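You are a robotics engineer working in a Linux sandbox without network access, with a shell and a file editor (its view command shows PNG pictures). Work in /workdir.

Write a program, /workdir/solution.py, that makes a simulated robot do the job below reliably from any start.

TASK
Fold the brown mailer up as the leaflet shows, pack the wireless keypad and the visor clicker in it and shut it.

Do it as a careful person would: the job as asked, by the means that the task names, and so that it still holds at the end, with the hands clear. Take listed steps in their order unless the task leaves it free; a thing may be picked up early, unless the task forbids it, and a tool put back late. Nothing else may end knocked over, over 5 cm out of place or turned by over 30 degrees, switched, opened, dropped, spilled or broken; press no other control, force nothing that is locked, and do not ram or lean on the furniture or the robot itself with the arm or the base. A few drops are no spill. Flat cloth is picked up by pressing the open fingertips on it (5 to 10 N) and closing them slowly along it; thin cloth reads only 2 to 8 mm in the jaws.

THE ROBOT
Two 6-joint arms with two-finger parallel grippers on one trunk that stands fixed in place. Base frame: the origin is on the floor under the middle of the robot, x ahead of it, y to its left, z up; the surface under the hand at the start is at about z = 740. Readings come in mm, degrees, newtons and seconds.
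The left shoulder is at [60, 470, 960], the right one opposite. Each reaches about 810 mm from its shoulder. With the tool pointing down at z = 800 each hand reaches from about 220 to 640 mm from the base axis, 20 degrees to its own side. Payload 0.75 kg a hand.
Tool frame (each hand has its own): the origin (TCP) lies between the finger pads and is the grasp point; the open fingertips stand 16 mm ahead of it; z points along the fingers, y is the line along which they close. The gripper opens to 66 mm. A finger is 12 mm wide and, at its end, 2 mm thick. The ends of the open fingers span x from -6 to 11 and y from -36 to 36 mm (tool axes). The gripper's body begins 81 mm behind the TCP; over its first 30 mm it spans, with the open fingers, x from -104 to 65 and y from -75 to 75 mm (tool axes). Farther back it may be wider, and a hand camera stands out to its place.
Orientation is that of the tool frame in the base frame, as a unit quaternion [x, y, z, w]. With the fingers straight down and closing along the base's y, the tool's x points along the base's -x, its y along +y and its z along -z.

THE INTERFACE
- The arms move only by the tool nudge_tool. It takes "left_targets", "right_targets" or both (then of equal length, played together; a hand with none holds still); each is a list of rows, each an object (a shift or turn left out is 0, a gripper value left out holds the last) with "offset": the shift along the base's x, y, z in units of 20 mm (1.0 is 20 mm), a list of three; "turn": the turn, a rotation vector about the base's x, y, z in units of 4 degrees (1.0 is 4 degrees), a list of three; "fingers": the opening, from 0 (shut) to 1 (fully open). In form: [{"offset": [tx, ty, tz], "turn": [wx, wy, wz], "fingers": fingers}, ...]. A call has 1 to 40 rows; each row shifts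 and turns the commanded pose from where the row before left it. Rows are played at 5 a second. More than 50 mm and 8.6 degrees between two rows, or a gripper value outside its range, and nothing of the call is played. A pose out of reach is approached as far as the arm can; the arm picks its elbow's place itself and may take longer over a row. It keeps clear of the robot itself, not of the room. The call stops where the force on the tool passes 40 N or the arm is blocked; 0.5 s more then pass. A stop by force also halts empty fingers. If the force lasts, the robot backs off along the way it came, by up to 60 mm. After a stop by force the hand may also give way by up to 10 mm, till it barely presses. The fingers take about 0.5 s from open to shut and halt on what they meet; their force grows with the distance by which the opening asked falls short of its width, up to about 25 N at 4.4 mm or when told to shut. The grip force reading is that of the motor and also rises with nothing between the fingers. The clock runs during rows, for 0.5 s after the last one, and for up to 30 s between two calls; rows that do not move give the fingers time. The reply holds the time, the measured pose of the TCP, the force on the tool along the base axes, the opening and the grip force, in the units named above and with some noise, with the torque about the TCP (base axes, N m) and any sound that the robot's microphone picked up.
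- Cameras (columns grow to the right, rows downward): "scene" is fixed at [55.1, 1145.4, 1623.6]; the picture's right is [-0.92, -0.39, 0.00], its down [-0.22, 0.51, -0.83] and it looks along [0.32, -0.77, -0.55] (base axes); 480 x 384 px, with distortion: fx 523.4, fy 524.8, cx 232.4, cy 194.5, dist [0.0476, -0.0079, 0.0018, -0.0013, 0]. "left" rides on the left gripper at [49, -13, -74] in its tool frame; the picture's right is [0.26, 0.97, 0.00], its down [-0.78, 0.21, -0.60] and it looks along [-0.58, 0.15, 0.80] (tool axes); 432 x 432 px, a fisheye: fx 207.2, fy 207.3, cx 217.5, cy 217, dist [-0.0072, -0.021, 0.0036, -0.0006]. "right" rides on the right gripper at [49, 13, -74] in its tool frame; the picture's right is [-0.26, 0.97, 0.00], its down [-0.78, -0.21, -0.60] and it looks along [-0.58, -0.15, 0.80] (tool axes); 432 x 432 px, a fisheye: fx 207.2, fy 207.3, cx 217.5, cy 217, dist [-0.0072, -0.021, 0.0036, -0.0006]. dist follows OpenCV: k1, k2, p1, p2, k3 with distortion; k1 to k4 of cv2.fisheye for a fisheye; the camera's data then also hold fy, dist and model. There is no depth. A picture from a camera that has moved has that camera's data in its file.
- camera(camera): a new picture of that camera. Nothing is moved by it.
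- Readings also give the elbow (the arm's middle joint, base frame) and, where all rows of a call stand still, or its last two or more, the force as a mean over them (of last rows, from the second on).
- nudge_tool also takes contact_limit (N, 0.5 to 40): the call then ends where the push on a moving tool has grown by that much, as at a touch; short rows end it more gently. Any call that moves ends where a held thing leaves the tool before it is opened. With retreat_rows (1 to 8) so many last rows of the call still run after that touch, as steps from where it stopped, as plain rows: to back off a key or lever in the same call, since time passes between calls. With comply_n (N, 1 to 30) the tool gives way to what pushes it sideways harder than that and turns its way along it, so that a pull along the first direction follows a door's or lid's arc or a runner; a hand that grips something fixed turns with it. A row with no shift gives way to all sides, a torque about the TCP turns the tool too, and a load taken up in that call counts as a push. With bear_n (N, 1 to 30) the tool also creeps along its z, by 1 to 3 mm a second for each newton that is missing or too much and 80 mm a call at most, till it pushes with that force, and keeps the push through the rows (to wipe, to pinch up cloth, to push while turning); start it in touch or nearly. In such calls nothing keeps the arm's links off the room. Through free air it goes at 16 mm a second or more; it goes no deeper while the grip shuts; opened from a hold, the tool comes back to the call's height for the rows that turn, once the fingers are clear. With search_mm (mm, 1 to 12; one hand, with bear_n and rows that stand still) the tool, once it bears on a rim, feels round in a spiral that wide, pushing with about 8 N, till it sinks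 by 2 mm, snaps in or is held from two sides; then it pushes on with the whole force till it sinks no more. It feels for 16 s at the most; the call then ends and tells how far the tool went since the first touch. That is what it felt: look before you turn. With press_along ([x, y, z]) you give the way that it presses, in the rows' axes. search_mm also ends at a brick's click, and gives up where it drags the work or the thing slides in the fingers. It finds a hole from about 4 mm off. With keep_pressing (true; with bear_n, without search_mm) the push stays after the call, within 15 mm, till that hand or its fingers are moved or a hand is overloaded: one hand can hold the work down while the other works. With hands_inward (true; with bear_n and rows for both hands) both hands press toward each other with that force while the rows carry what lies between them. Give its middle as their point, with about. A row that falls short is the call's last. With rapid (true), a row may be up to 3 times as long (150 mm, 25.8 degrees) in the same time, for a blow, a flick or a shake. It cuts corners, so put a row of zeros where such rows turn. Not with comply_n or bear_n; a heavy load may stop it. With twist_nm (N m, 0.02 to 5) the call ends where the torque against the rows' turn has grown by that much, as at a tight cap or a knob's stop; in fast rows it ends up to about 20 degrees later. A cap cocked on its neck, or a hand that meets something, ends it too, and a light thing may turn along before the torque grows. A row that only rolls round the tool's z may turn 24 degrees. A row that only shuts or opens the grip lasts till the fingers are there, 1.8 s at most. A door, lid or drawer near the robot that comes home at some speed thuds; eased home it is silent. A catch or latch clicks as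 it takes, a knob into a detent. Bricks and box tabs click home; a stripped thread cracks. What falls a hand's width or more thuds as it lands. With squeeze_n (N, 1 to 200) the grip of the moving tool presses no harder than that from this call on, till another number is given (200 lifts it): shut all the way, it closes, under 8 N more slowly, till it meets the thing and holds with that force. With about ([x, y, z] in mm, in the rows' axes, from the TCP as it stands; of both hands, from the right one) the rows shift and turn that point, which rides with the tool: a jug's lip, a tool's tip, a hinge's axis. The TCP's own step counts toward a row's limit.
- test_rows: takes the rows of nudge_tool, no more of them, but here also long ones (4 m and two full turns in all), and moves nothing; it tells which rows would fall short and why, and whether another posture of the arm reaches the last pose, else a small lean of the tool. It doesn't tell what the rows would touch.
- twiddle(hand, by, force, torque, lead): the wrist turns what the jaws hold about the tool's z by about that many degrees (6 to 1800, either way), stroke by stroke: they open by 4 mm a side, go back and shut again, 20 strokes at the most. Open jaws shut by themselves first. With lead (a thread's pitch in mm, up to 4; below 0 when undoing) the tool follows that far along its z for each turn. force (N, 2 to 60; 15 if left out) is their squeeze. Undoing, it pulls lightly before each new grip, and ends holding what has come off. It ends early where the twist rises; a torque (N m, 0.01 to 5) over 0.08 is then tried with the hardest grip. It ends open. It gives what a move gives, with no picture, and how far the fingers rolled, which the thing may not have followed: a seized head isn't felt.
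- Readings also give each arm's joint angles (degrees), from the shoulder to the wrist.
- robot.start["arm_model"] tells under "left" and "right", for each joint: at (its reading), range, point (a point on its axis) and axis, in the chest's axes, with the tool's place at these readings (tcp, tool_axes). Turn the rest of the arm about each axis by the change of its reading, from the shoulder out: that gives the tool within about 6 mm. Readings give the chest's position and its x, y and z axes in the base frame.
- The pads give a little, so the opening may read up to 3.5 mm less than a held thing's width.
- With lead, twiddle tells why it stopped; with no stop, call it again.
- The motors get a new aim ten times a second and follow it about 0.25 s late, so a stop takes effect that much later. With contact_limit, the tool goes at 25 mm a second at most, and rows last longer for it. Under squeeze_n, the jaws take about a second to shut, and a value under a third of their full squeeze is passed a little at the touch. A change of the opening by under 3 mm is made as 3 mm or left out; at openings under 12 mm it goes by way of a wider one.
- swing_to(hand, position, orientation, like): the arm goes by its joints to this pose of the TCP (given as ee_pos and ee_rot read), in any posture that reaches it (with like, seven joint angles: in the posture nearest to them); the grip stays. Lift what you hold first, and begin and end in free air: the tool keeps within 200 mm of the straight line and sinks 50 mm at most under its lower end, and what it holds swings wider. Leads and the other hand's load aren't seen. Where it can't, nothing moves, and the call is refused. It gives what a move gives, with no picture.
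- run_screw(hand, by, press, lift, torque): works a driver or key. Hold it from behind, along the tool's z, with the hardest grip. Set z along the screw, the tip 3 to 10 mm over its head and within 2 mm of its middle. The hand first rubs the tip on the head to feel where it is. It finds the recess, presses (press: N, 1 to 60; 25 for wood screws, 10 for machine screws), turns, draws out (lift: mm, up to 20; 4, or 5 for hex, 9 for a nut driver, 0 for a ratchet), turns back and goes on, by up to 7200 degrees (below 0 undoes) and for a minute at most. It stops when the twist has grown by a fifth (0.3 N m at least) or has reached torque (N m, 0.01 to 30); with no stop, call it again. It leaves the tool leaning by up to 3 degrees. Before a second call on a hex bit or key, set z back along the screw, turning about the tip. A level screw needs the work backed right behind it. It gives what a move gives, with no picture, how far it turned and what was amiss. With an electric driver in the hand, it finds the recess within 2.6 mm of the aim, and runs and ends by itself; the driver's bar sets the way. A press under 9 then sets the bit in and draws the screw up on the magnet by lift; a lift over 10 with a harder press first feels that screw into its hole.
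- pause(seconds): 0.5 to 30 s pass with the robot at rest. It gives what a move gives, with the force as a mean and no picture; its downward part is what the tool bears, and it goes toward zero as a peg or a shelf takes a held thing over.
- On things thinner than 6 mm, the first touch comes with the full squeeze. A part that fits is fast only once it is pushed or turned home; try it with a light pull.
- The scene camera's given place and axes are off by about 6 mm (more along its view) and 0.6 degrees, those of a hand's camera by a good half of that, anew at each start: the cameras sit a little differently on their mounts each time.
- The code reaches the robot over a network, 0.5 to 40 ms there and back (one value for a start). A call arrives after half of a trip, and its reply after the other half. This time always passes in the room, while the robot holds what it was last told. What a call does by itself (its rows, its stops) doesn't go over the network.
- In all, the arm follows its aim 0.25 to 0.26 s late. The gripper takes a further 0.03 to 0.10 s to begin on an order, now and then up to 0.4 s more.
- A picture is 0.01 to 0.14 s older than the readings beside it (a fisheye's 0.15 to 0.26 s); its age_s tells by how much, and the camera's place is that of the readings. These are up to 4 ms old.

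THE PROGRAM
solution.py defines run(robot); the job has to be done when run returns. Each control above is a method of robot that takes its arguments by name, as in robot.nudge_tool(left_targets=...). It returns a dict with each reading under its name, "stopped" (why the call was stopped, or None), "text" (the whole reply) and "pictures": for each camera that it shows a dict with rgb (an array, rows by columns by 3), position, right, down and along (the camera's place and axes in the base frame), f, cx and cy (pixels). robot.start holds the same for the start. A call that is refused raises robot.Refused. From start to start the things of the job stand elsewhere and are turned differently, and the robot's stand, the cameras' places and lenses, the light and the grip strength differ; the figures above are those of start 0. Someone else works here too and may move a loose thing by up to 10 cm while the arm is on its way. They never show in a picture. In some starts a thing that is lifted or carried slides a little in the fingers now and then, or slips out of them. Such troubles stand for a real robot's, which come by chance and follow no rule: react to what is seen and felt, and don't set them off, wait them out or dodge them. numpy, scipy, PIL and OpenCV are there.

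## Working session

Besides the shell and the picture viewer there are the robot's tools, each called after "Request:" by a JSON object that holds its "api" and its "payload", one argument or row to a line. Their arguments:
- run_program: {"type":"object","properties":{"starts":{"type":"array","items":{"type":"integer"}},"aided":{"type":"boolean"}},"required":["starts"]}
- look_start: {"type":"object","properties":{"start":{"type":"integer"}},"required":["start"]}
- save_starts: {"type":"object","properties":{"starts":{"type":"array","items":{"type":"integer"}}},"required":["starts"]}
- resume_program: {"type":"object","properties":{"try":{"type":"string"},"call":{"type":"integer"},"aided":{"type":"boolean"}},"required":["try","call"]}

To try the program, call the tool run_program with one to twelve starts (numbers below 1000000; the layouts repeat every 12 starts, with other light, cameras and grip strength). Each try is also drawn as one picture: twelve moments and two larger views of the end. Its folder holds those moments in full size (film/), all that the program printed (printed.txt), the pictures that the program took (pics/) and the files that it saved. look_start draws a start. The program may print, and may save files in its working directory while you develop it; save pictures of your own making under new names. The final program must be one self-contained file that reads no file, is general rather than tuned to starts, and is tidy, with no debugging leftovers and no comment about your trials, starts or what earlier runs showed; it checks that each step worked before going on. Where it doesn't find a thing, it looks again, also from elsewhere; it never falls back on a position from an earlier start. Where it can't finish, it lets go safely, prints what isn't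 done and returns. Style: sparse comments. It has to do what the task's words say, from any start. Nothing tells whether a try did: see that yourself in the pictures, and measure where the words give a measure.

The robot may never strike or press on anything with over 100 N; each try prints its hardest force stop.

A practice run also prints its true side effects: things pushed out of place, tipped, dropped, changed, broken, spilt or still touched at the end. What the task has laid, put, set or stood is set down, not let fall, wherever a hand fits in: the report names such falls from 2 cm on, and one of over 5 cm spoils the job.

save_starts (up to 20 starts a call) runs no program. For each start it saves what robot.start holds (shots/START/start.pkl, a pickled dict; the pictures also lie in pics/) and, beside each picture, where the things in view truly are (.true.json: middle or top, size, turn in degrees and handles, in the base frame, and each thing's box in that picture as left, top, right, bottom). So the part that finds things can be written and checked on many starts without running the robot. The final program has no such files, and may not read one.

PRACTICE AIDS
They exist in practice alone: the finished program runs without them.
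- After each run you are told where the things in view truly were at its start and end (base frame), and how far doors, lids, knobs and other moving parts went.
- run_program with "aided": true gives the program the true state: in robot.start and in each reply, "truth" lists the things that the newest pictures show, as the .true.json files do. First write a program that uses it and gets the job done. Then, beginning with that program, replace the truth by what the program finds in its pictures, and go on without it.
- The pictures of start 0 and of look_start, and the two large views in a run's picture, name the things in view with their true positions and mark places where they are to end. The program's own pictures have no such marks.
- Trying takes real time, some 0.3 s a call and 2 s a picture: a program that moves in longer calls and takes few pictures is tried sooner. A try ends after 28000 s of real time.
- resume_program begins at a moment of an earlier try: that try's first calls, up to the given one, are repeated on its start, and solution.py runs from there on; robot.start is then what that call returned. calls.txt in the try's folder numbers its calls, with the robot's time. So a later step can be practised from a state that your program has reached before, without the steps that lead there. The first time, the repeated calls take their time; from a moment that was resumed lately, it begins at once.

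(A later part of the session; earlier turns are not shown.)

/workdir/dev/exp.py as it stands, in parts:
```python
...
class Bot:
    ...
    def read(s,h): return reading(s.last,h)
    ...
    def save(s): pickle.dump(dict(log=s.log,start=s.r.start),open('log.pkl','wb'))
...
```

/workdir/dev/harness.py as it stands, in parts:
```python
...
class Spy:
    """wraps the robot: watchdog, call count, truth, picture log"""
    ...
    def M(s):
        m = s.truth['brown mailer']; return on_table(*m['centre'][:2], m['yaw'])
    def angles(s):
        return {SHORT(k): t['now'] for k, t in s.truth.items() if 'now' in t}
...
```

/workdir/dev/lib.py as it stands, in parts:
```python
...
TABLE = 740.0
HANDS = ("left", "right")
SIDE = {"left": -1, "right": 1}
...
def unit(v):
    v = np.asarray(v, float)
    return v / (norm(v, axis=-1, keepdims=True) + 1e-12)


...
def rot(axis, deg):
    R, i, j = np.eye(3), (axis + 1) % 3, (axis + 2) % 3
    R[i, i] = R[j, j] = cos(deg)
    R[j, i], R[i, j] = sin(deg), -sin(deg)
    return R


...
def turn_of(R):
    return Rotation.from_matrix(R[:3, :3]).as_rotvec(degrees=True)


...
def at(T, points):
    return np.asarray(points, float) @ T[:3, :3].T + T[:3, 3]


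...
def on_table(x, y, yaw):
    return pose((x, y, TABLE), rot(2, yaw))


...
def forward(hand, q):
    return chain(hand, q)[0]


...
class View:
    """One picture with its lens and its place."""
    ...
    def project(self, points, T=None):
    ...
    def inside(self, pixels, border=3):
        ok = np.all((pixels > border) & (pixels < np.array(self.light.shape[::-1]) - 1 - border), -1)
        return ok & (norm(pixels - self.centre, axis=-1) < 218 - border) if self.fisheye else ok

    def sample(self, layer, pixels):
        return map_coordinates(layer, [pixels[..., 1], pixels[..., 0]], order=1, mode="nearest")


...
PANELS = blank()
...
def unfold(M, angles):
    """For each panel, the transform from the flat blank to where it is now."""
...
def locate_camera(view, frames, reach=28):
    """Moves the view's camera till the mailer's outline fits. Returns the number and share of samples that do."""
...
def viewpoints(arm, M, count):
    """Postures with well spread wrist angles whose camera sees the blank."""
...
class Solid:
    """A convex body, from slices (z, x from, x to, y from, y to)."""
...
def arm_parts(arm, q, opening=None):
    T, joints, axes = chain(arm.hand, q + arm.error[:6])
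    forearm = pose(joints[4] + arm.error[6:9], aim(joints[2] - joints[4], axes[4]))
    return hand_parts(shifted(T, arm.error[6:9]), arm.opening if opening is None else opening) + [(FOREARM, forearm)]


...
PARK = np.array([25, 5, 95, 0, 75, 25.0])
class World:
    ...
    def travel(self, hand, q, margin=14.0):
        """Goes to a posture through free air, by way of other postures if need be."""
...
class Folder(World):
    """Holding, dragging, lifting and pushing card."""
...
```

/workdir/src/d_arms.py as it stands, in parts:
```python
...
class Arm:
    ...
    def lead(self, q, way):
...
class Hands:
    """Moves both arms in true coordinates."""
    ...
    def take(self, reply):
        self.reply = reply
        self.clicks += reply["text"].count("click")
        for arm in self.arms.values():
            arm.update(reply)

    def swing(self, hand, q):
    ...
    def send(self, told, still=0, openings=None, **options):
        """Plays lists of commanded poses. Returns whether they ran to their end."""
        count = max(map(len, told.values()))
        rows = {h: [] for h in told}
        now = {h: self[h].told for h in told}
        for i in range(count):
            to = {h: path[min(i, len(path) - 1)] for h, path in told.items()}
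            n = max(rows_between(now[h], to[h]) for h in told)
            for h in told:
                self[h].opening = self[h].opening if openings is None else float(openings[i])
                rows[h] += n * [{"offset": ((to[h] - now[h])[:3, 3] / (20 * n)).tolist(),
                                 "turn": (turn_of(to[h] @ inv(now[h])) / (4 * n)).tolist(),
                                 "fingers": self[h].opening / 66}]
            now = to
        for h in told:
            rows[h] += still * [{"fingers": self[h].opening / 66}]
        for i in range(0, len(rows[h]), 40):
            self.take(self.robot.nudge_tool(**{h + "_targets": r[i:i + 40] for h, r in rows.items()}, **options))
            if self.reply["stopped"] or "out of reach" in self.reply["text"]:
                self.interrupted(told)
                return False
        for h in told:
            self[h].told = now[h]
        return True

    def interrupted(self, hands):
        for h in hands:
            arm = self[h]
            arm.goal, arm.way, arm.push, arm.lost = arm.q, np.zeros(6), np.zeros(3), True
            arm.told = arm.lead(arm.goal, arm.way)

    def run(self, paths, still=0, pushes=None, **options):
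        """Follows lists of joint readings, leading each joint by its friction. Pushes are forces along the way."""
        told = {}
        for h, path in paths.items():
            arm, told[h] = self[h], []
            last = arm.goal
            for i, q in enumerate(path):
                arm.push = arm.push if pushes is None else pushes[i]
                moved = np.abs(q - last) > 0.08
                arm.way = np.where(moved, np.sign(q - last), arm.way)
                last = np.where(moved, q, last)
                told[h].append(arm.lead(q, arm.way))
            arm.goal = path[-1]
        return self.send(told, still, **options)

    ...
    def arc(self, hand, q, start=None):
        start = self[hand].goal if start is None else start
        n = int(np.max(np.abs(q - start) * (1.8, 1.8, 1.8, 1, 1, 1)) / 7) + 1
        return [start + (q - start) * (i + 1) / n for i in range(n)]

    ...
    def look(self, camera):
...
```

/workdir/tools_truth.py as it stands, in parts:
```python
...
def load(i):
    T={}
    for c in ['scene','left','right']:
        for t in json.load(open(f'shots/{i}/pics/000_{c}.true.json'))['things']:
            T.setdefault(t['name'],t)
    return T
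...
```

View /workdir/v/s.png

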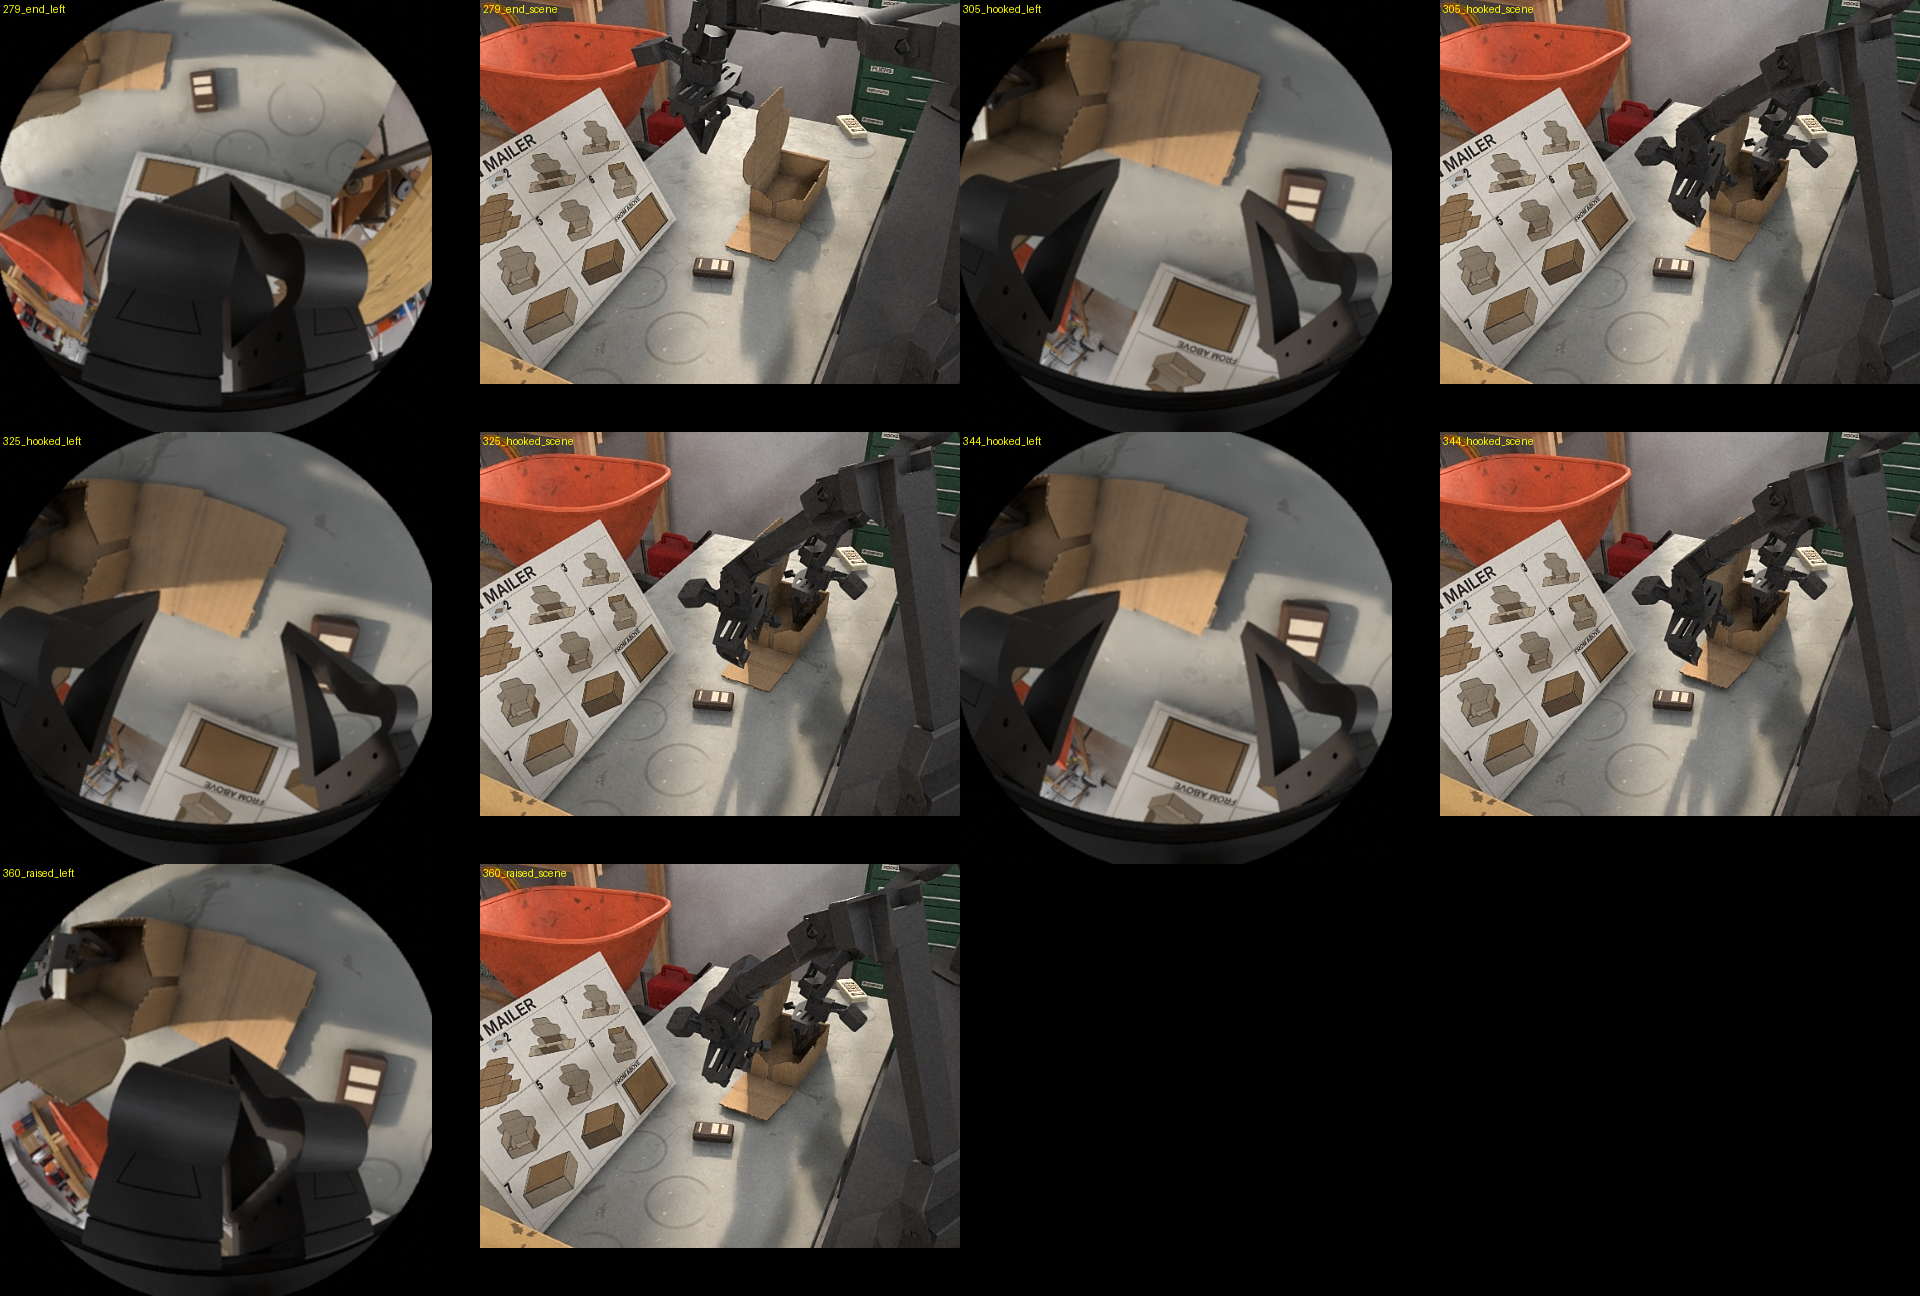

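```bash
cd /workdir
cat src/c_fit.py src/e_calib.py dev/e1.py dev/e5_walls.py
```

```text
# ------------------------------------------------- fitting it to pictures

def rim_now(frames, index, lift):
    F = np.array([frames[name] for name in PANELS])[RIM_PANEL[index]]
    return np.einsum("nij,nj->ni", F[:, :3, :3], RIM_POINT[index] + lift[:, None] * UP) + F[:, :3, 3]


def silhouette(view, frames):
    """The rim samples that show against the background: number, face, pixel, outward way in the picture."""
    index, eye = np.arange(len(RIM_PANEL)), view.T[:3, 3]
    R = np.array([frames[name][:3, :3] for name in PANELS])[RIM_PANEL]
    P = rim_now(frames, index, np.zeros(len(index)))
    out, face = np.einsum("nij,nj->ni", R, RIM_OUT), R[:, :, 2]
    sight = unit(P - eye)
    across = unit(np.cross(sight, np.cross(face, out)))
    across *= np.sign((across * out).sum(1))[:, None]
    lift = CARD / 2 * np.sign((across * face).sum(1))
    P = P + lift[:, None] * face
    far = norm(P - eye, axis=1)
    beside = unit(P + across * (3.5 * far / view.focus[0] + 1.5)[:, None] - eye)
    pixel = view.project(P)
    along = unit(view.project(P + 0.5 * np.cross(face, out)) - pixel)
    way = along[:, ::-1] * (1, -1)
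    way *= np.sign(((view.project(P + 0.5 * across) - pixel) * way).sum(1))[:, None]
    ok = (cast(frames, eye, beside)[1] < 0) & view.inside(pixel, 5) & (np.abs((sight * face).sum(1)) > 0.15)
    return index[ok], lift[ok], pixel[ok], way[ok]


def match_edges(view, frames, reach):
    """Seeks the step from brown to not brown near each silhouette sample."""
    index, lift, pixel, way = silhouette(view, frames)
    steps = np.arange(-reach - 2, reach + 2.1, 0.5)
    line = pixel[:, None] + way[:, None] * steps[:, None]
    warm, light = view.sample(view.warm, line), view.sample(view.light, line)
    lit = view.inside(line) & (light > 0.36 * view.white)
    drop = (warm[:, :-8] - warm[:, 8:]) * lit[:, :-8] * lit[:, 8:]
    slope = warm[:, 3:-5] - warm[:, 5:-3]
    k = np.clip(((drop > 0.045) * slope).argmax(1), 1, slope.shape[1] - 2)
    i = np.arange(len(k))
    a, b, c = slope[i, k - 1], slope[i, k], slope[i, k + 1]
    offset = steps[k + 4] + 0.25 * np.clip((a - c) / np.minimum(a - 2 * b + c, -1e-9), -1, 1)
    ok = drop[i, k] > 0.045
    seen = lit[:, len(steps) // 2 - 4] & lit[:, len(steps) // 2 + 4]
    return index[ok], lift[ok], (pixel + way * offset[:, None])[ok], way[ok], int(seen.sum())


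def locate_camera(view, frames, reach=28):
    """Moves the view's camera till the mailer's outline fits. Returns the number and share of samples that do."""
    for r in [r for r in (28, 20, 12, 6) if r <= reach] + [3, 2]:
        index, lift, found, way, seen = match_edges(view, frames, r)
        if len(index) < 40:
            return 0, 0.0
        P = rim_now(frames, index, lift)
        fit = least_squares(lambda x: ((view.project(P, view.T @ small(x)) - found) * way).sum(1),
                            np.zeros(6), loss="cauchy", f_scale=max(0.5, r / 6), max_nfev=12)
        view.T = view.T @ small(fit.x)
    good = np.abs(fit.fun) < 1
    view.matches = index[good], lift[good], found[good], way[good]
    return int(good.sum()), good.sum() / max(seen, 1)


def fit_mailer(views, M, angles, free=(), reaches=(12, 6, 3, 2)):
    """Fits the mailer's place, and the free creases, to views. Returns them with the share of samples that fit."""
    def state(x):
        return M @ pose((x[0], x[1], 0), rot(2, x[2])), {**angles, **{n: angles.get(n, 0) + d for n, d in zip(free, x[3:])}}

    def misses(x):
        frames = unfold(*state(x))
        return np.concatenate([((view.project(rim_now(frames, index, lift)) - found) * way).sum(1)
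                               for view, (index, lift, found, way, _) in zip(views, matches)] + [x / spread])

    x, spread = np.zeros(3 + len(free)), np.array([15, 15, 8] + [20] * len(free))
    for reach in reaches:
        frames = unfold(*state(x))
        matches = [match_edges(view, frames, reach) for view in views]
        fit = least_squares(misses, x, loss="cauchy", f_scale=max(0.7, reach / 5), max_nfev=8)
        x = fit.x
    return *state(x), (np.abs(fit.fun[:-len(x)]) < 1.5).sum() / max(1, sum(m[4] for m in matches))


# ------------------------------------------------------------- calibration

def calibrate(hands, groups):
    """Fits both arms' errors to views of the flat blank. A group is [x, y, yaw] with the views taken there."""
    data = []
    for g, (_, views) in enumerate(groups):
        for view in views:
            index, lift, found, way = [a[::3] for a in view.matches]
            data.append((g, view, RIM_POINT[index] + lift[:, None] * UP, found, way))
    first = np.ravel([place for place, _ in groups])

    def misses(x):
        errors = dict(zip(HANDS, x[:30].reshape(2, 15)))
        out = [x[:30] / np.tile(Arm.SPREAD, 2), (x[30:] - first) / 50]
        for g, view, P, found, way in data:
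            T = hands.camera_pose(view, errors[view.camera])
            e = ((view.project(at(on_table(*x[30 + 3 * g:33 + 3 * g]), P), T) - found) * way).sum(1)
            out.append(0.7 * e / (1 + (e / 2) ** 2) ** 0.25)
        return np.concatenate(out)

    x = least_squares(misses, np.concatenate([hands[h].error for h in HANDS] + [first]), max_nfev=12).x
    for h, error in zip(HANDS, x[:30].reshape(2, 15)):
        hands[h].error = error
    for group, place in zip(groups, x[30:].reshape(-1, 3)):
        group[0] = place
    return np.sqrt(np.mean(misses(x)[len(x):] ** 2))


def viewpoints(arm, M, count):
    """Postures with well spread wrist angles whose camera sees the blank."""
    rng, found = np.random.default_rng(1), []
    for _ in range(2500):
        R = turn(rng.uniform(0, 45) * rot(2, rng.uniform(0, 360))[0]) @ rot(2, rng.uniform(0, 360)) @ DOWN
        sight = R @ (-0.75, -0.15 * SIDE[arm.hand], 0.64)
        if sight[2] > -0.7:
            continue
        eye = at(M, (rng.uniform(-40, 40), rng.uniform(10, 70), 0)) + sight / sight[2] * rng.uniform(180, 250)
        T = pose(eye - R @ (49, 0, -74), R)
        q = arm.solve(T, 7)
        if q is not None and abs(q[3]) < 75 and T[2, 3] > 850 and 260 < T[0, 3] < 440 and at(T, (0, 0, -200))[0] > 190:
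            found.append(q)
    found = np.array(found)
    chosen = [found[np.abs(found - np.median(found, 0)).sum(1).argmin()]]
    while len(chosen) < count:
        gaps = norm((found[:, None] - np.array(chosen)) * (2, 2, 1.5, 1, 1.3, 0.5), axis=2).min(1)
        chosen.append(found[gaps.argmax()])
    return sorted(chosen, key=lambda q: q[5])
PARK={h:np.array([25,5,95,0,75,25.]) for h in HANDS}
def run(robot):
    R=Spy(robot);H=Hands(R);M=R.M();place=[M[0,3],M[1,3],heading(M[:,0])]
    for h in HANDS: H.swing(h,H[h].angles+[0,-2,0,0,0,0])
    H.run({h:H.arc(h,PARK[h]) for h in HANDS})
    G=[[place,[]]]
    for h in HANDS:
        for q in viewpoints(H[h],M,9):
            H.run({h:H.arc(h,q)},2);v=H.look(h);n,s=locate_camera(v,unfold(on_table(*G[0][0]),{}));print(h,q,n,round(s,2))
            if n>90 and s>.55: G[0][1].append(v)
        H.run({h:H.arc(h,PARK[h])})
    t=time.time();print(calibrate(H,G),G[0][0],time.time()-t)
    np.set_printoptions(precision=2)
    for h in HANDS: print(H[h].error)
    for v in G[0][1]:
        T=H.camera_pose(v,H[v.camera].error);locate_camera(v,unfold(on_table(*G[0][0]),{}),12);print((v.T-T)[:3,3],turn_of(v.T@inv(T)))
    print('call',R.n);pickle.dump(dict(arms=dump_arms(H),place=G[0][0],n=R.n),open('/workdir/dev/cal55.pkl','wb'))
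    V=[]
    # the right gripper seen by the left camera
    for w in (66,0):
        for h in HANDS: H.grip(h,w);V.append(('tips',h,w,H.look(h),H[h].T))
    TL=pose([330,90,880],aim([.1,-.55,-.83],[1,0,0]))
    for k in (1,-1):
        TL=pose([330,90,880],aim([0,-1,-.25],[k,0,0]))
        if H['left'].solve(TL) is not None: break
    H.grip('left',66)
    TL=pose([340,85,850],aim([.25,-.7,-.55],[1,0.3,0]));print(H['left'].solve(TL))
    H.run({'left':H.arc('left',H['left'].solve(TL))},2)
    for yaw in (0,30,60,90,120,150,180,-30,-60,-90,-120):
        q=H['right'].solve(pose([400,-80,775],rot(2,yaw)@DOWN))
        if q is None: continue
        H.run({'right':H.arc('right',q)},1);e=H.settle('right');print(yaw,e,H['right'].lag.ravel());V.append(('shape',yaw,0,H.look('left'),H['right'].T))
    pickle.dump([(a,b,c,v.lens,v.T,T) for a,b,c,v,T in V],open('V.pkl','wb'))
def run(robot):
    R,H,W=resume(robot,'/workdir/runs/019_start55/mark_held.pkl',Folder);h='right'
    W.let_go('left');snap(R,W,'start');Mi=inv(W.M)
    k=R.truth['wireless keypad'];print(k)
    G=pose((*k['centre'][:2],TABLE+20),rot(2,k['yaw']+90)@DOWN);W.reach(h,Mi@G,40*UP,66.);print(H.grip(h,0))
    H.move(h,shifted(G,40*UP));G=pose((340,-420,TABLE+20),G[:3,:3]);H.move(h,shifted(G,40*UP),25);H.move(h,G,8);H.grip(h,66);H.move(h,shifted(G,50*UP))
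    W.hold('left',np.array([55,-30,3.]),lean(43,89,38),22);snap(R,W,'held');mark(R,W,'held')
    c,w,st=(104,56.5,0),(0,1,0),(0,-90)
    for k in range(3):
        W.hook(h,c,w,58,44,st);snap(R,W,'hooked');a0=W.angles['back']
        if a0>6: break
    mark(R,W,'hooked');T=fork_pose(0,66,146,44)
    W.reach(h,shifted(T,9*UP),(0,0,40),66.);print(H.touch(h),W.fingertip(h,-UP));z=W.fingertip(h,-UP)[2]+1.5
    W.go(h,[shifted(T,(z+1)*UP)]);snap(R,W,'before')
    W.go(h,[shifted(fork_pose(0,66,x,44),z*UP) for x in (140,72)],5);print(W.fingertip(h,-UP),state(W,h));snap(R,W,'under')
    for lo,hi,w in ((10,70,66),(70,90,9),(90,112,9),(112,130,30)):
        H[h].opening=w
        W.go(h,[fork_pose(a,w) for a in np.linspace(lo,hi,5)],8,[arc_point(0,(0,1,0),a+90,a/18) for a in np.linspace(lo,hi,5)]);print(state(W,h));snap(R,W,f'a{hi}')
    R.pause(seconds=8);snap(R,W,'over')
    W.go(h,[fork_pose(a,30) for a in (115,100,85,75)]);W.go(h,[shifted(fork_pose(75,30),(0,12,0)),shifted(fork_pose(75,30),(80,15,35))]);W.let_go('left');snap(R,W,'back')
    mark(R,W,'back')
    W.park('right');W.hold('left',np.array([-50,-8,3.]),lean(43,-9,228),22);snap(R,W,'held')
    c,w,st=(-22,-56.5,0),(0,-1,0),(0,-90)
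    for k in range(3):
        W.hook('right',c,w,61,58,st);snap(R,W,'hooked');a0=W.angles['front']
        if a0>15: break
    W.let_go('left');W.park('right');snap(R,W,'free');W.hold('left',np.array([-15,33,3.]),lean(30,37,140),22);snap(R,W,'held2');mark(R,W,'held2')
    c,st=(60,-56.5,0),(-11,-90)
    W.reach('right',shifted(shove_pose(c,w,st,a0,61,8),(0,-8,0)),30*UP,66.)
    for lo,hi in ((a0,60),(60,100),(100,142)):
        W.go('right',[shove_pose(c,w,st,a,61,min(16,a/2.5)) for a in np.linspace(lo,hi,6)],8,[arc_point(0,w,a+90,a/22) for a in np.linspace(lo,hi,6)]);print(state(W,'right'));snap(R,W,f'a{hi}')
    R.pause(seconds=8);snap(R,W,'over')
    W.go('right',[shove_pose(c,w,st,a,61) for a in range(130,59,-10)]+[hook_pose(c,w,st,75,85,pitch=15)]);snap(R,W,'front')
    W.let_go('left');W.park('right');W.park('left');snap(R,W,'front');mark(R,W,'front')
```

```bash
cd /workdir && ls shots/0 shots/0/pics && python3 - <<'E'
from PIL import Image,ImageDraw
S=Image.new('RGB',(324*6,324*4))
for s in range(12):
    for j,c in enumerate(('left','right')):
        im=Image.open(f'shots/{s}/pics/000_{c}.png').resize((324,324),Image.LANCZOS);ImageDraw.Draw(im).text((3,3),f'{s} {c}',fill=(255,255,0))
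        S.paste(im,(324*((s%3)*2+j),324*(s//3)))
S.save('v/s.png')
E
cat shots/0/pics/000_right.true.json | head -60
```

```text
shots/0:
pics
start.pkl

shots/0/pics:
000_left.json
000_left.png
000_left.true.json
000_right.json
000_right.png
000_right.true.json
000_scene.json
000_scene.png
000_scene.true.json
{"time_s": 0.0, "things": [{"name": "brown mailer", "centre": [348.0, 23.0, 741.0], "size": [176.0, 113.0, 3.0], "yaw": -118.0, "tilt": 0, "foot_top_z": [740.0, 743.0], "box": [248, 75, 366, 174]}, {"name": "wireless keypad", "centre": [548.0, -341.0, 749.0], "size": [46.0, 114.0, 18.0], "yaw": 74.0, "tilt": 0, "foot_top_z": [740.0, 758.0], "box": [144, 241, 165, 284]}, {"name": "brown mailer inside", "top": [352.0, 21.0, 743.0], "size": [132.0, 86.0], "yaw": -118.0}, {"name": "visor clicker", "centre": [425.0, 338.0, 748.0], "size": [40.0, 72.0, 17.0], "yaw": -137.0, "tilt": 0, "foot_top_z": [740.0, 757.0], "box": [401, 130, 429, 173]}, {"name": "brown mailer right wall top", "centre": [276.0, -112.0, 741.0], "moves": "turns", "axis": [-0.88, 0.47, 0.0], "pivot": [278.0, -109.0, 741.0], "now": 0.0, "shut_open": [90.0, 0.0], "box": [211, 66, 235, 132]}, {"name": "brown mailer right back ear", "centre": [372.0, -114.0, 741.0], "handles": [[359.0, -129.0, 741.0]], "moves": "turns", "axis": [-0.88, 0.47, 0.0], "pivot": [386.0, -93.0, 741.0], "now": 0.0, "shut_open": [90.0, 0.0], "box": [216, 138, 255, 177]}, {"name": "brown mailer right inner wall", "centre": [261.0, -141.0, 741.0], "handles": [[250.0, -161.0, 741.0]], "moves": "turns", "axis": [-0.88, 0.47, 0.0], "pivot": [275.0, -115.0, 741.0], "now": 0.0, "shut_open": [90.0, 0.0], "box": [173, 60, 230, 132]}, {"name": "brown mailer right outer wall", "centre": [292.0, -82.0, 741.0], "moves": "turns", "axis": [-0.88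, 0.47, 0.0], "pivot": [307.0, -55.0, 741.0], "now": -0.0, "shut_open": [90.0, 0.0], "box": [214, 65, 279, 144]}, {"name": "brown mailer right lid wing", "centre": [454.0, -146.0, 741.0], "handles": [[454.0, -170.0, 741.0]], "moves": "turns", "axis": [-0.88, 0.47, 0.0], "pivot": [463.0, -125.0, 741.0], "now": 0.0, "shut_open": [90.0, 0.0], "box": [208, 179, 248, 228]}, {"name": "brown mailer right front ear", "centre": [221.0, -34.0, 741.0], "handles": [[215.0, -53.0, 741.0]], "moves": "turns", "axis": [-0.88, 0.47, 0.0], "pivot": [231.0, -11.0, 741.0], "now": -0.0, "shut_open": [90.0, 0.0], "box": [240, 40, 289, 78]}, {"name": "brown mailer back wall", "centre": [425.0, -18.0, 741.0], "moves": "turns", "axis": [-0.47, -0.88, 0.0], "pivot": [398.0, -3.0, 741.0], "now": -0.0, "shut_open": [90.0, 0.0], "box": [243, 143, 335, 190]}, {"name": "brown mailer left front ear", "centre": [324.0, 161.0, 741.0], "handles": [[337.0, 176.0, 741.0]], "moves": "turns", "axis": [0.88, -0.47, 0.0], "pivot": [310.0, 139.0, 741.0], "now": -0.0, "shut_open": [90.0, 0.0], "box": [348, 85, 383, 130]}, {"name": "brown mailer lid", "centre": [500.0, -58.0, 741.0], "moves": "turns", "axis": [-0.47, -0.88, 0.0], "pivot": [452.0, -32.0, 741.0], "now": -0.0, "shut_open": [90.0, 0.0], "box": [231, 179, 306, 244]}, {"name": "brown mailer front wall", "centre": [272.0, 64.0, 741.0], "moves": "turns", "axis": [0.47, 0.88, 0.0], "pivot": [298.0, 50.0, 741.0], "now": 0.0, "shut_open": [90.0, 0.0], "box": [266, 44, 373, 122]}, {"name": "brown mailer left outer wall", "centre": [404.0, 128.0, 741.0], "moves": "turns", "axis": [0.88, -0.47, 0.0], "pivot": [389.0, 101.0, 741.0], "now": -0.0, "shut_open": [90.0, 0.0], "box": [329, 111, 385, 180]}, {"name": "brown mailer left wall top", "centre": [420.0, 158.0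, 741.0], "moves": "turns", "axis": [0.88, -0.47, 0.0], "pivot": [418.0, 155.0, 741.0], "now": 0.0, "shut_open": [90.0, 0.0], "box": [352, 125, 385, 180]}]}
```

View /workdir/v/s.png

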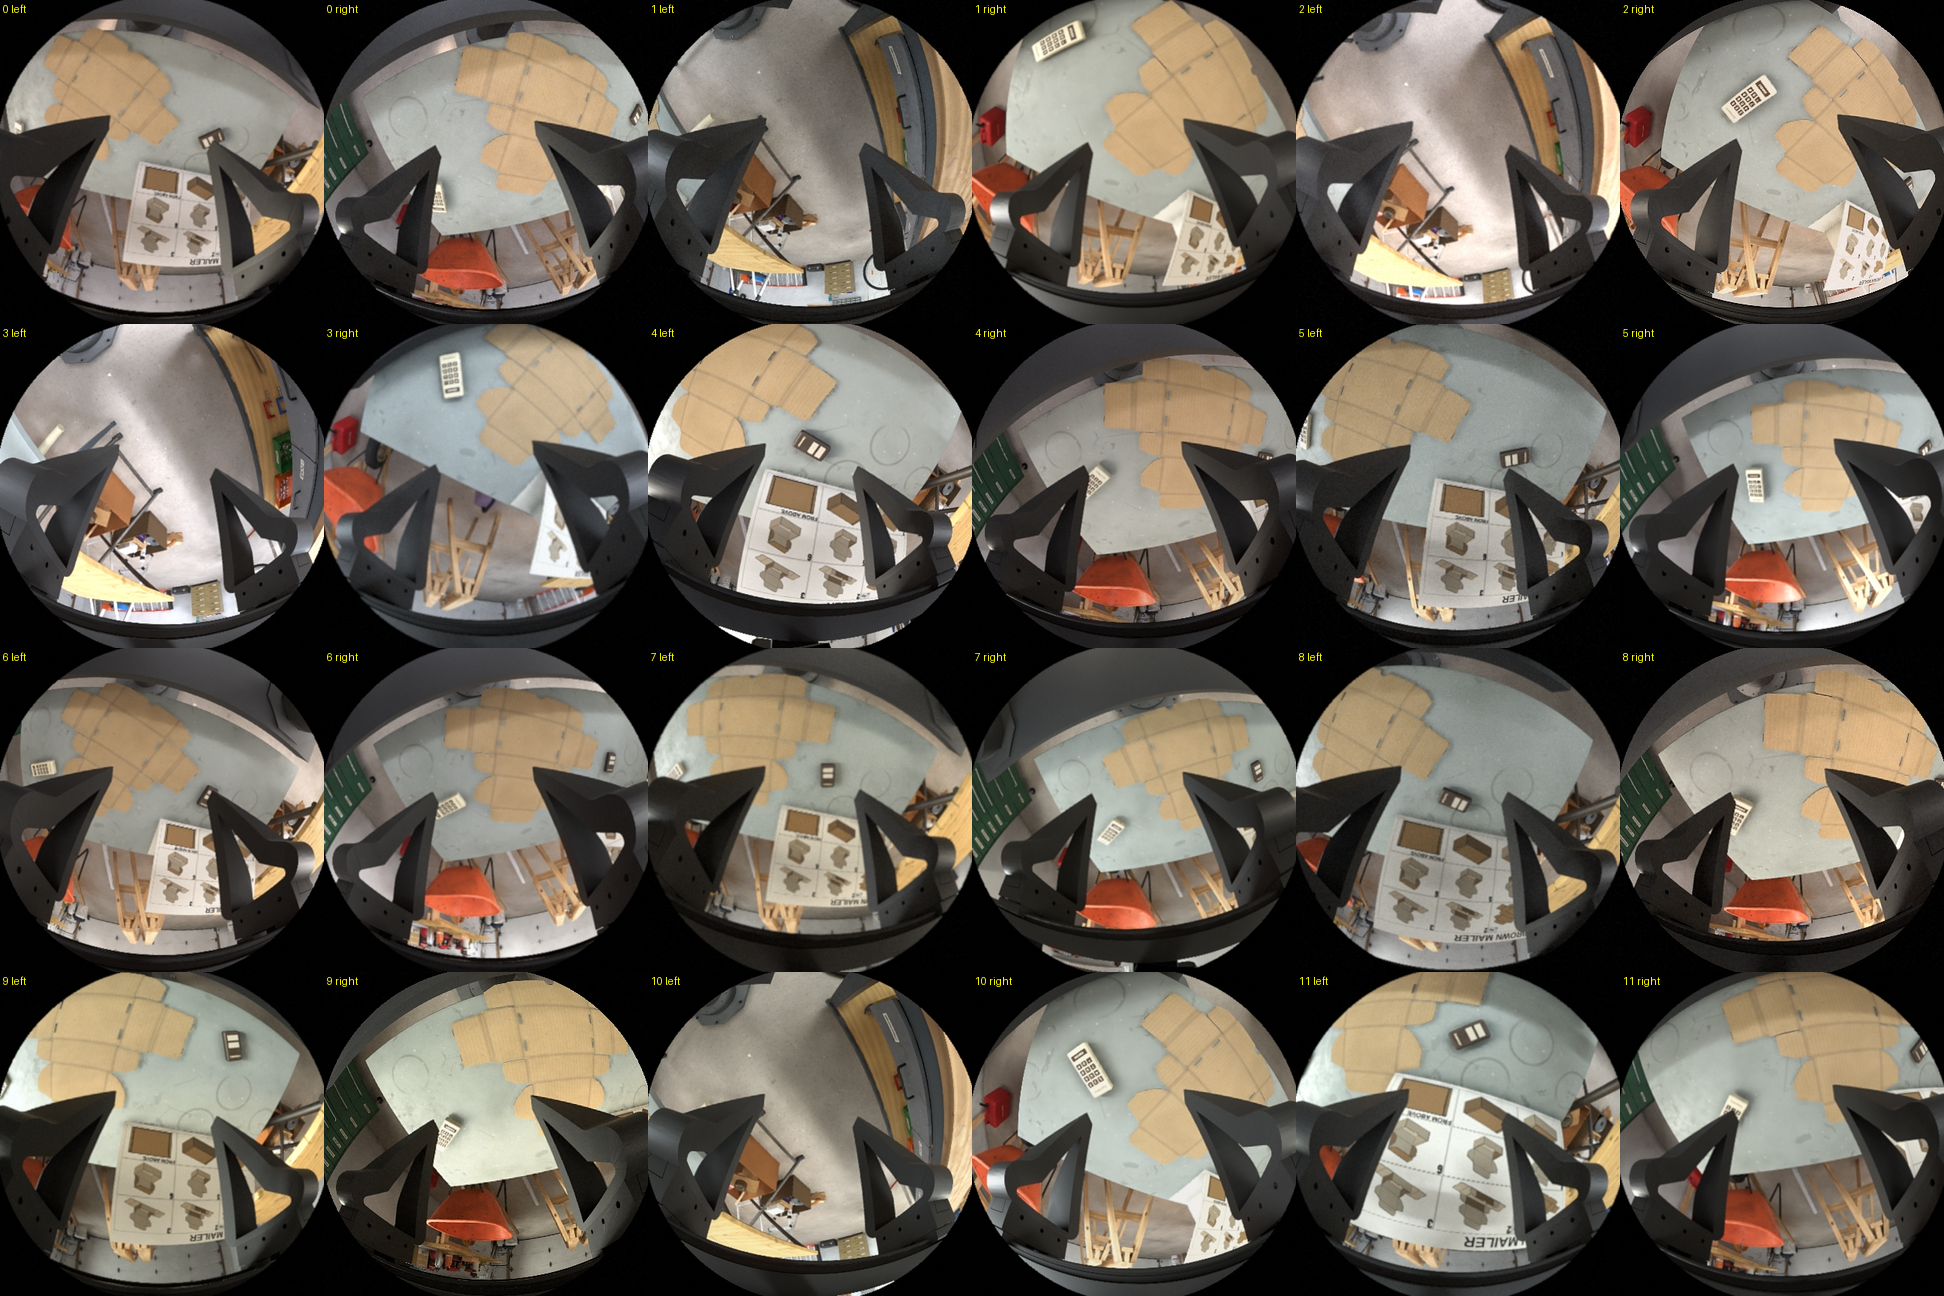

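```bash
cd /workdir && cat > dev/t9.py <<'E'
exec(open('/workdir/dev/off.py').read())
import json,glob
for s in range(12):
    S=pickle.load(open(f'/workdir/shots/{s}/start.pkl','rb'));lf=None
    for k in (s,s+12):
        for f in glob.glob(f'/workdir/shots/{k}/pics/*.true.json'):
            for t in json.load(open(f))['things']:
                if 'leaflet' in t['name']: lf=t
    print(s,np.round(S['left_ee_pos']),np.round(S['left_joint angles']),np.round(S['right_ee_pos']),np.round(S['right_joint angles']),lf and (lf['centre'],lf['yaw'],lf['size']))
for q in (PARK,[25,-15,95,0,75,25],[40,-10,90,0,70,40],[25,-20,105,0,55,25],[45,0,75,0,75,45]):
    T=forward('left',np.array(q,float));print(q,T[:3,3],T[:3,2],T[:3,:3]@(-.58,.15,.8),at(T,(49,-13,-74)))
E
timeout 100 python3 dev/t9.py
```

```text
0 [ 312.  169. 1052.] [50.  7.  0. 83.  0. 91. 50.] [ 327. -137.  990.] [51. 14.  0. 84. -0. 82. 51.] None
1 [ 331.  712. 1033.] [-42.   2.   0.  92.   0.  87. -42.] [ 392. -145.  972.] [44. 22.  0. 76.  0. 83. 44.] None
2 [ 340.  701. 1012.] [-40.   3.   0.  96.  -0.  84. -39.] [ 364. -206.  987.] [41. 10.  0. 91.  0. 79. 41.] None
3 [371. 654. 962.] [-31.   5.   0. 103.   0.  74. -31.] [ 385. -272. 1053.] [31.  4.  0. 86.  0. 90. 31.] None
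4 [408. 327. 969.] [ 22.   6.   0. 100.  -0.  74.  22.] [ 289.  -21. 1005.] [63. 32.  0. 54.  0. 95. 63.] None
5 [395. 265. 992.] [31.  8.  0. 93.  0. 80. 31.] [ 287.  -41. 1050.] [ 62.  28.   0.  52.   0. 101.  62.] None
6 [ 303.  184. 1076.] [50.  3.  0. 83.  0. 94. 50.] [ 288.  -33. 1054.] [ 62.  30.   0.  47.   0. 104.  62.] ([654.0, 465.0, 873.0], -90.0, [420.0, 193.0, 265.0])
7 [ 312.  168. 1065.] [50.  7.  0. 80.  0. 93. 50.] [ 273.  -98. 1062.] [60. 14.  0. 70.  0. 96. 60.] None
8 [348. 461. 987.] [  2. -11.   0. 116.  -0.  75.   2.] [286.  43. 943.] [66. 49.  0. 35.  0. 97. 66.] None
9 [ 371.  194. 1010.] [42. 12.  0. 84.  0. 84. 42.] [ 330. -127. 1000.] [52. 16.  0. 80.  0. 85. 52.] None
10 [336. 705. 989.] [-40.   3.   0. 100.  -0.  79. -40.] [ 373. -189.  977.] [42. 14.  0. 88.  0. 79. 42.] None
11 [404. 336. 981.] [ 21.   4.   0. 100.   0.  76.  21.] [354.  -9. 975.] [58. 44.  0. 37.  0. 99. 57.] ([554.0, 415.0, 873.0], -90.0, [420.0, 193.0, 265.0])
[25.  5. 95.  0. 75. 25.] [ 421.4  301.5 1002.3] [ 0.1 -0.  -1. ] [ 0.6  0.1 -0.8] [ 366.7  291.1 1072.6]
[25, -15, 95, 0, 75, 25] [ 386.5  317.7 1136.1] [ 0.4 -0.2 -0.9] [ 0.8  0.  -0.5] [ 312.5  316.4 1186.8]
[40, -10, 90, 0, 70, 40] [ 368.3  211.3 1144.8] [ 0.4 -0.3 -0.9] [ 0.9 -0.1 -0.5] [ 293.9  219.6 1194.2]
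[25, -20, 105, 0, 55, 25] [ 405.5  308.9 1135.4] [ 0.6 -0.3 -0.8] [ 0.9 -0.  -0.3] [ 321.6  312.2 1167. ]
[45, 0, 75, 0, 75, 45] [ 378.   152.  1164.4] [ 0.4 -0.4 -0.9] [ 0.8 -0.1 -0.5] [ 305.3  162.7 1215.8]
```

```bash
cd /workdir && cat > src/i_find.py <<'E'


# ------------------------------------------------ finding things on the table

CELL = 4.0
GRID_X, GRID_Y = np.arange(40, 1100, CELL), np.arange(-720, 900, CELL)
GRID = np.stack(np.meshgrid(GRID_X, GRID_Y, [TABLE], indexing="ij"), -1)[:, :, 0]


def from_above(view, layer, points):
    """A layer of a picture at points in the room, and where the picture shows them."""
    pixels = view.project(points)
    steep = unit(view.T[:3, 3] - points)[..., 2] > 0.3
    return view.sample(layer, pixels), view.inside(pixels, 6) & steep & (view.sample(view.light, pixels) > 0.36 * view.white)


def guess_blank(view):
    """The place at which the flat blank best covers what is brown in a picture."""
    warm, seen = from_above(view, view.warm, GRID[::2, ::2])
    low = np.percentile(warm[seen], 30)
    brown = np.where(seen, np.clip((warm - low) / 0.06 - 1, -1, 1), 0).astype(np.float32)
    best = (-np.inf, None)
    for yaw in range(-180, 180, 5):
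        shape = np.zeros((81, 81), np.uint8)
        for _, _, _, outline in PANELS.values():
            cv2.fillConvexPoly(shape, (outline @ rot(2, yaw)[:2, :2].T / (2 * CELL) + 40.5)[:, ::-1].astype(int), 1)
        kernel = 1.7 * shape - 0.7 * cv2.dilate(shape, np.ones((7, 7)))
        score = cv2.filter2D(brown, -1, kernel, borderType=cv2.BORDER_CONSTANT)
        i, j = np.unravel_index(score.argmax(), score.shape)
        best = max(best, (score[i, j] / np.abs(kernel).sum(), (GRID_X[2 * i], GRID_Y[2 * j], yaw)))
    return best
E
cat dev/mk.py; python3 dev/mk.py dev/e8.py; cat > dev/t9.py <<'E'
exec(open('/workdir/dev/off.py').read())
import json,glob
for s in sorted(int(f.split('/')[-1]) for f in glob.glob('/workdir/shots/*')):
    S=pickle.load(open(f'/workdir/shots/{s}/start.pkl','rb'));out=f'{s:3d} '
    for c in HANDS:
        tr=[t for t in json.load(open(f'/workdir/shots/{s}/pics/000_{c}.true.json'))['things'] if t['name']=='brown mailer']
        t=time.time();v=View(S['pictures'][c]);sc,p=guess_blank(v);M=on_table(*p);n,sh=locate_camera(v,unfold(M,{}))
        M2=v.given@inv(v.T)@M
        out+=f'| {c[0]} {sc:.2f} '+(f'{np.array(p)-[*tr[0]["centre"][:2],tr[0]["yaw"]]}' if tr else '-')+f' n={n} {sh:.2f} tilt {np.degrees(np.arccos(M2[2,2])):.1f} {time.time()-t:.1f}s'
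    print(out)
E
timeout 500 python3 dev/t9.py
```

```text
import sys,glob
s=''.join(open(f).read() for f in sorted(glob.glob('/workdir/src/*.py')))
open('/workdir/dev/lib.py','w').write(s)
if len(sys.argv)>1: s+='\n'+open('/workdir/dev/harness.py').read()+'\n'+open(sys.argv[1]).read()
open('/workdir/solution.py','w').write(s)
compile(s,'solution.py','exec')
  0 | l 0.62 [-12.   1.  -2.] n=219 0.94 tilt 1.3 0.2s| r 0.68 [ 36. -15.  -2.] n=235 0.88 tilt 5.5 0.2s
  1 | l 0.32 [311. 566. 133.] n=79 0.33 tilt 15.6 0.2s| r 0.64 [-25.  14.   3.] n=190 0.78 tilt 3.6 0.2s
  2 | l 0.41 [411. 606. 130.] n=95 0.36 tilt 6.5 0.2s| r 0.64 [19. -2. -5.] n=216 0.89 tilt 1.4 0.2s
  3 | l 0.17 [301. 580. 115.] n=0 0.00 tilt 28.4 0.2s| r 0.74 [-3. 12.  0.] n=197 0.94 tilt 1.7 0.2s
  4 | l 0.47 [-17.  16.  -2.] n=131 0.91 tilt 1.8 0.2s| r 0.69 [ 7. -8.  3.] n=242 0.92 tilt 2.3 0.2s
  5 | l 0.57 [ 3. -9.  1.] n=137 0.94 tilt 1.3 0.2s| r 0.74 [11. -1.  1.] n=235 0.92 tilt 2.1 0.2s
  6 | l 0.74 [13.  0. -4.] n=252 0.94 tilt 1.8 0.2s| r 0.79 [-11. -32.   1.] n=256 0.94 tilt 3.2 0.2s
  7 | l 0.54 [-19.  -5.  -1.] n=230 0.93 tilt 2.6 0.2s| r 0.66 [21.  3.  4.] n=244 0.91 tilt 3.4 0.2s
  8 | l 0.47 [10. -6.  1.] n=111 0.87 tilt 2.3 0.2s| r 0.59 [ 602. -342.  -69.] n=116 0.47 tilt 20.1 0.2s
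  9 | l 0.41 [-13. -18.  -1.] n=140 0.89 tilt 3.7 0.2s| r 0.59 [-29.   6.   4.] n=155 0.84 tilt 4.0 0.2s
 10 | l 0.37 [302. 592. 125.] n=90 0.33 tilt 3.8 0.2s| r 0.60 [ 6. 16.  0.] n=211 0.89 tilt 2.5 0.2s
 11 | l 0.36 [-8.  9. -2.] n=127 0.87 tilt 2.1 0.2s| r 0.59 [ 752. -439.  178.] n=0 0.00 tilt 72.4 0.2s
 12 | l 0.60 [ 4.  9. -2.] n=171 0.92 tilt 1.2 0.2s| r 0.48 [ 668. -623.  228.] n=100 0.33 tilt 13.7 0.2s
 13 | l 0.23 [343. 574. 138.] n=69 0.31 tilt 21.4 0.2s| r 0.63 [-17.  22.  -2.] n=184 0.88 tilt 3.3 0.2s
 14 | l 0.29 [459. 766. 240.] n=75 0.27 tilt 7.2 0.2s| r 0.64 [27. -2. -5.] n=210 0.73 tilt 1.3 0.2s
 15 | l 0.21 [333. 716.  10.] n=70 0.32 tilt 21.1 0.2s| r 0.83 [-3. 12.  0.] n=238 0.90 tilt 1.8 0.2s
 16 | l 0.72 [-9.  8. -2.] n=185 0.91 tilt 1.4 0.2s| r 0.77 [15. -8.  3.] n=251 0.94 tilt 2.4 0.2s
 17 | l 0.53 [ 3. -9.  1.] n=149 0.91 tilt 1.5 0.2s| r 0.71 [11.  7.  1.] n=231 0.93 tilt 2.5 0.2s
 18 | l 0.61 [ 5. 16. -4.] n=172 0.91 tilt 2.4 0.2s| r 0.59 [ 565. -720.   76.] n=115 0.35 tilt 6.7 0.2s
 19 | l 0.51 [-19.  -5.  -1.] n=149 0.92 tilt 2.4 0.2s| r 0.59 [13. -5.  4.] n=228 0.89 tilt 3.9 0.2s
 20 | l 0.51 [10.  2.  1.] n=122 0.88 tilt 2.5 0.2s| r 0.65 [ 578. -390.  -49.] n=105 0.36 tilt 21.3 0.2s
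 21 | l 0.45 [ -5. -26.  -1.] n=136 0.91 tilt 3.4 0.2s| r 0.67 [ 683. -410.  164.] n=117 0.39 tilt 11.1 0.2s
 22 | l 0.30 [350. 743.   5.] n=70 0.27 tilt 7.0 0.2s| r 0.67 [14. 15.  0.] n=212 0.79 tilt 2.3 0.2s
 23 | l 0.40 [-8. 17. -2.] n=133 0.86 tilt 2.0 0.2s| r 0.63 [ 744. -503.  173.] n=98 0.33 tilt 8.7 0.2s
 24 | l 0.52 [-4.  1.  3.] n=143 0.90 tilt 2.3 0.2s| r 0.69 [ 36. -23.  -2.] n=235 0.94 tilt 5.6 0.2s
 31 | l 0.73 [-19. -13.  -1.] n=219 0.94 tilt 2.6 0.2s| r 0.57 [  5. -13.   4.] n=151 0.90 tilt 4.4 0.2s
 33 | l 0.51 [-21. -18.  -1.] n=179 0.91 tilt 4.2 0.2s| r 0.64 [-29.   6.   4.] n=181 0.88 tilt 4.0 0.2s
 43 | l 0.62 [-19.  -5.  -1.] n=212 0.93 tilt 2.2 0.2s| r 0.53 [13. -5.  4.] n=146 0.85 tilt 4.3 0.2s
 45 | l 0.72 [-13. -18.  -1.] n=191 0.92 tilt 3.9 0.2s| r 0.66 [ 691. -402.  169.] n=65 0.24 tilt 8.7 0.2s
 55 | l 0.75 [-19.  -5.  -1.] n=241 0.93 tilt 2.4 0.2s| r 0.57 [ 5. -5.  4.] n=167 0.87 tilt 4.2 0.2s
 57 | l 0.62 [-13. -26.  -1.] n=221 0.94 tilt 3.8 0.2s| r 0.75 [-29.   6.   4.] n=258 0.92 tilt 4.0 0.2s
 67 | l 0.66 [-11. -13.  -1.] n=239 0.95 tilt 2.5 0.2s| r 0.51 [  5. -13.   4.] n=145 0.92 tilt 4.0 0.2s
```

```bash
cd /workdir && python3 - <<'E'
s=open('src/i_find.py').read()
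s=s.replace("score = cv2.filter2D(brown, -1, kernel, borderType=cv2.BORDER_CONSTANT)\n","score = cv2.filter2D(brown, -1, kernel, borderType=cv2.BORDER_CONSTANT)\n        score *= norm(GRID[::2, ::2, :2], axis=2) < 650\n")
open('src/i_find.py','w').write(s)
s=open('src/d_arms.py').read()
old=s[s.index("        for i in range(0, len(rows[h]), 40):"):s.index("    def run(self, paths")]
new='''        for i in range(0, len(rows[h]), 40):
            self.take(self.robot.nudge_tool(**{h + "_targets": r[i:i + 40] for h, r in rows.items()}, **options))
            if self.reply["stopped"] or "out of reach" in self.reply["text"]:
                self.interrupted(told, before)
                return False
        for h in told:
            self[h].told = now[h]
        return True

    def interrupted(self, moving, before):
        """A stop sets both commanded poses to the measured ones; the idle hand is put back as it was."""
        for h in moving:
            arm = self[h]
            arm.goal, arm.way, arm.push, arm.lost = arm.q, np.zeros(6), np.zeros(3), True
            arm.told = arm.lead(arm.goal, arm.way)
        for h in HANDS:
            if h not in moving and self.reply["stopped"]:
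                arm, wanted = self[h], self[h].told
                step = {"offset": ((wanted - before[h])[:3, 3] / 60).tolist(), "turn": (turn_of(wanted @ inv(before[h])) / 12).tolist()}
                self.take(self.robot.nudge_tool(**{h + "_targets": 3 * [step]}))

'''
s=s.replace(old,new).replace("        now = {h: self[h].told for h in told}\n","        now, before = {h: self[h].told for h in told}, {h: self[h].read for h in HANDS}\n")
open('src/d_arms.py','w').write(s)
E
cat > dev/e9.py <<'E'
SURVEY=np.array([(5,-3,90,0,80,5),(30,-3,90,0,80,30),(42,0,85,0,58,25),(55,8,74,0,92,55)],float)
def keep(v): return dict(camera=v.camera,lens={k:a for k,a in v.lens.items()},read=getattr(v,'read',None),angles=getattr(v,'angles',None))
def run(robot):
    R=Spy(robot);H=Hands(R);W=Folder(H);M=R.M()
    for h in HANDS: print(H.swing(h,np.r_[min(H[h].angles[0],50),SURVEY[0,1:5],min(H[h].angles[5],50)]),end=' ')
    V=[]
    for q in SURVEY[::-1]:
        H.run({h:H.arc(h,q) for h in HANDS},2);V+=[H.look(h) for h in HANDS]
    V.append(H.look('scene'))
    lf=R.truth.get('mailer leaflet');print(lf and (lf['centre'],lf['yaw']))
    W.M=M
    if lf: W.obstacles['leaflet']=(Solid((0,-210,210,-97,97),(265,-210,210,-3,3),step=20.),on_table(*lf['centre'][:2],lf['yaw']))
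    for h in HANDS:
        room=W.room(h)
        for q in viewpoints(H[h],M,9):
            if room(arm_parts(H[h],q))<29: print('skip',h);continue
            W.travel(h,q,28);H.send({h:[H[h].told]},1);V.append(H.look(h))
        W.travel(h,SURVEY[0],28)
    pickle.dump(dict(views=[keep(v) for v in V],truth=R.truth),open('survey.pkl','wb'))
E
python3 dev/mk.py dev/e9.py
```

```text
(no output)
```

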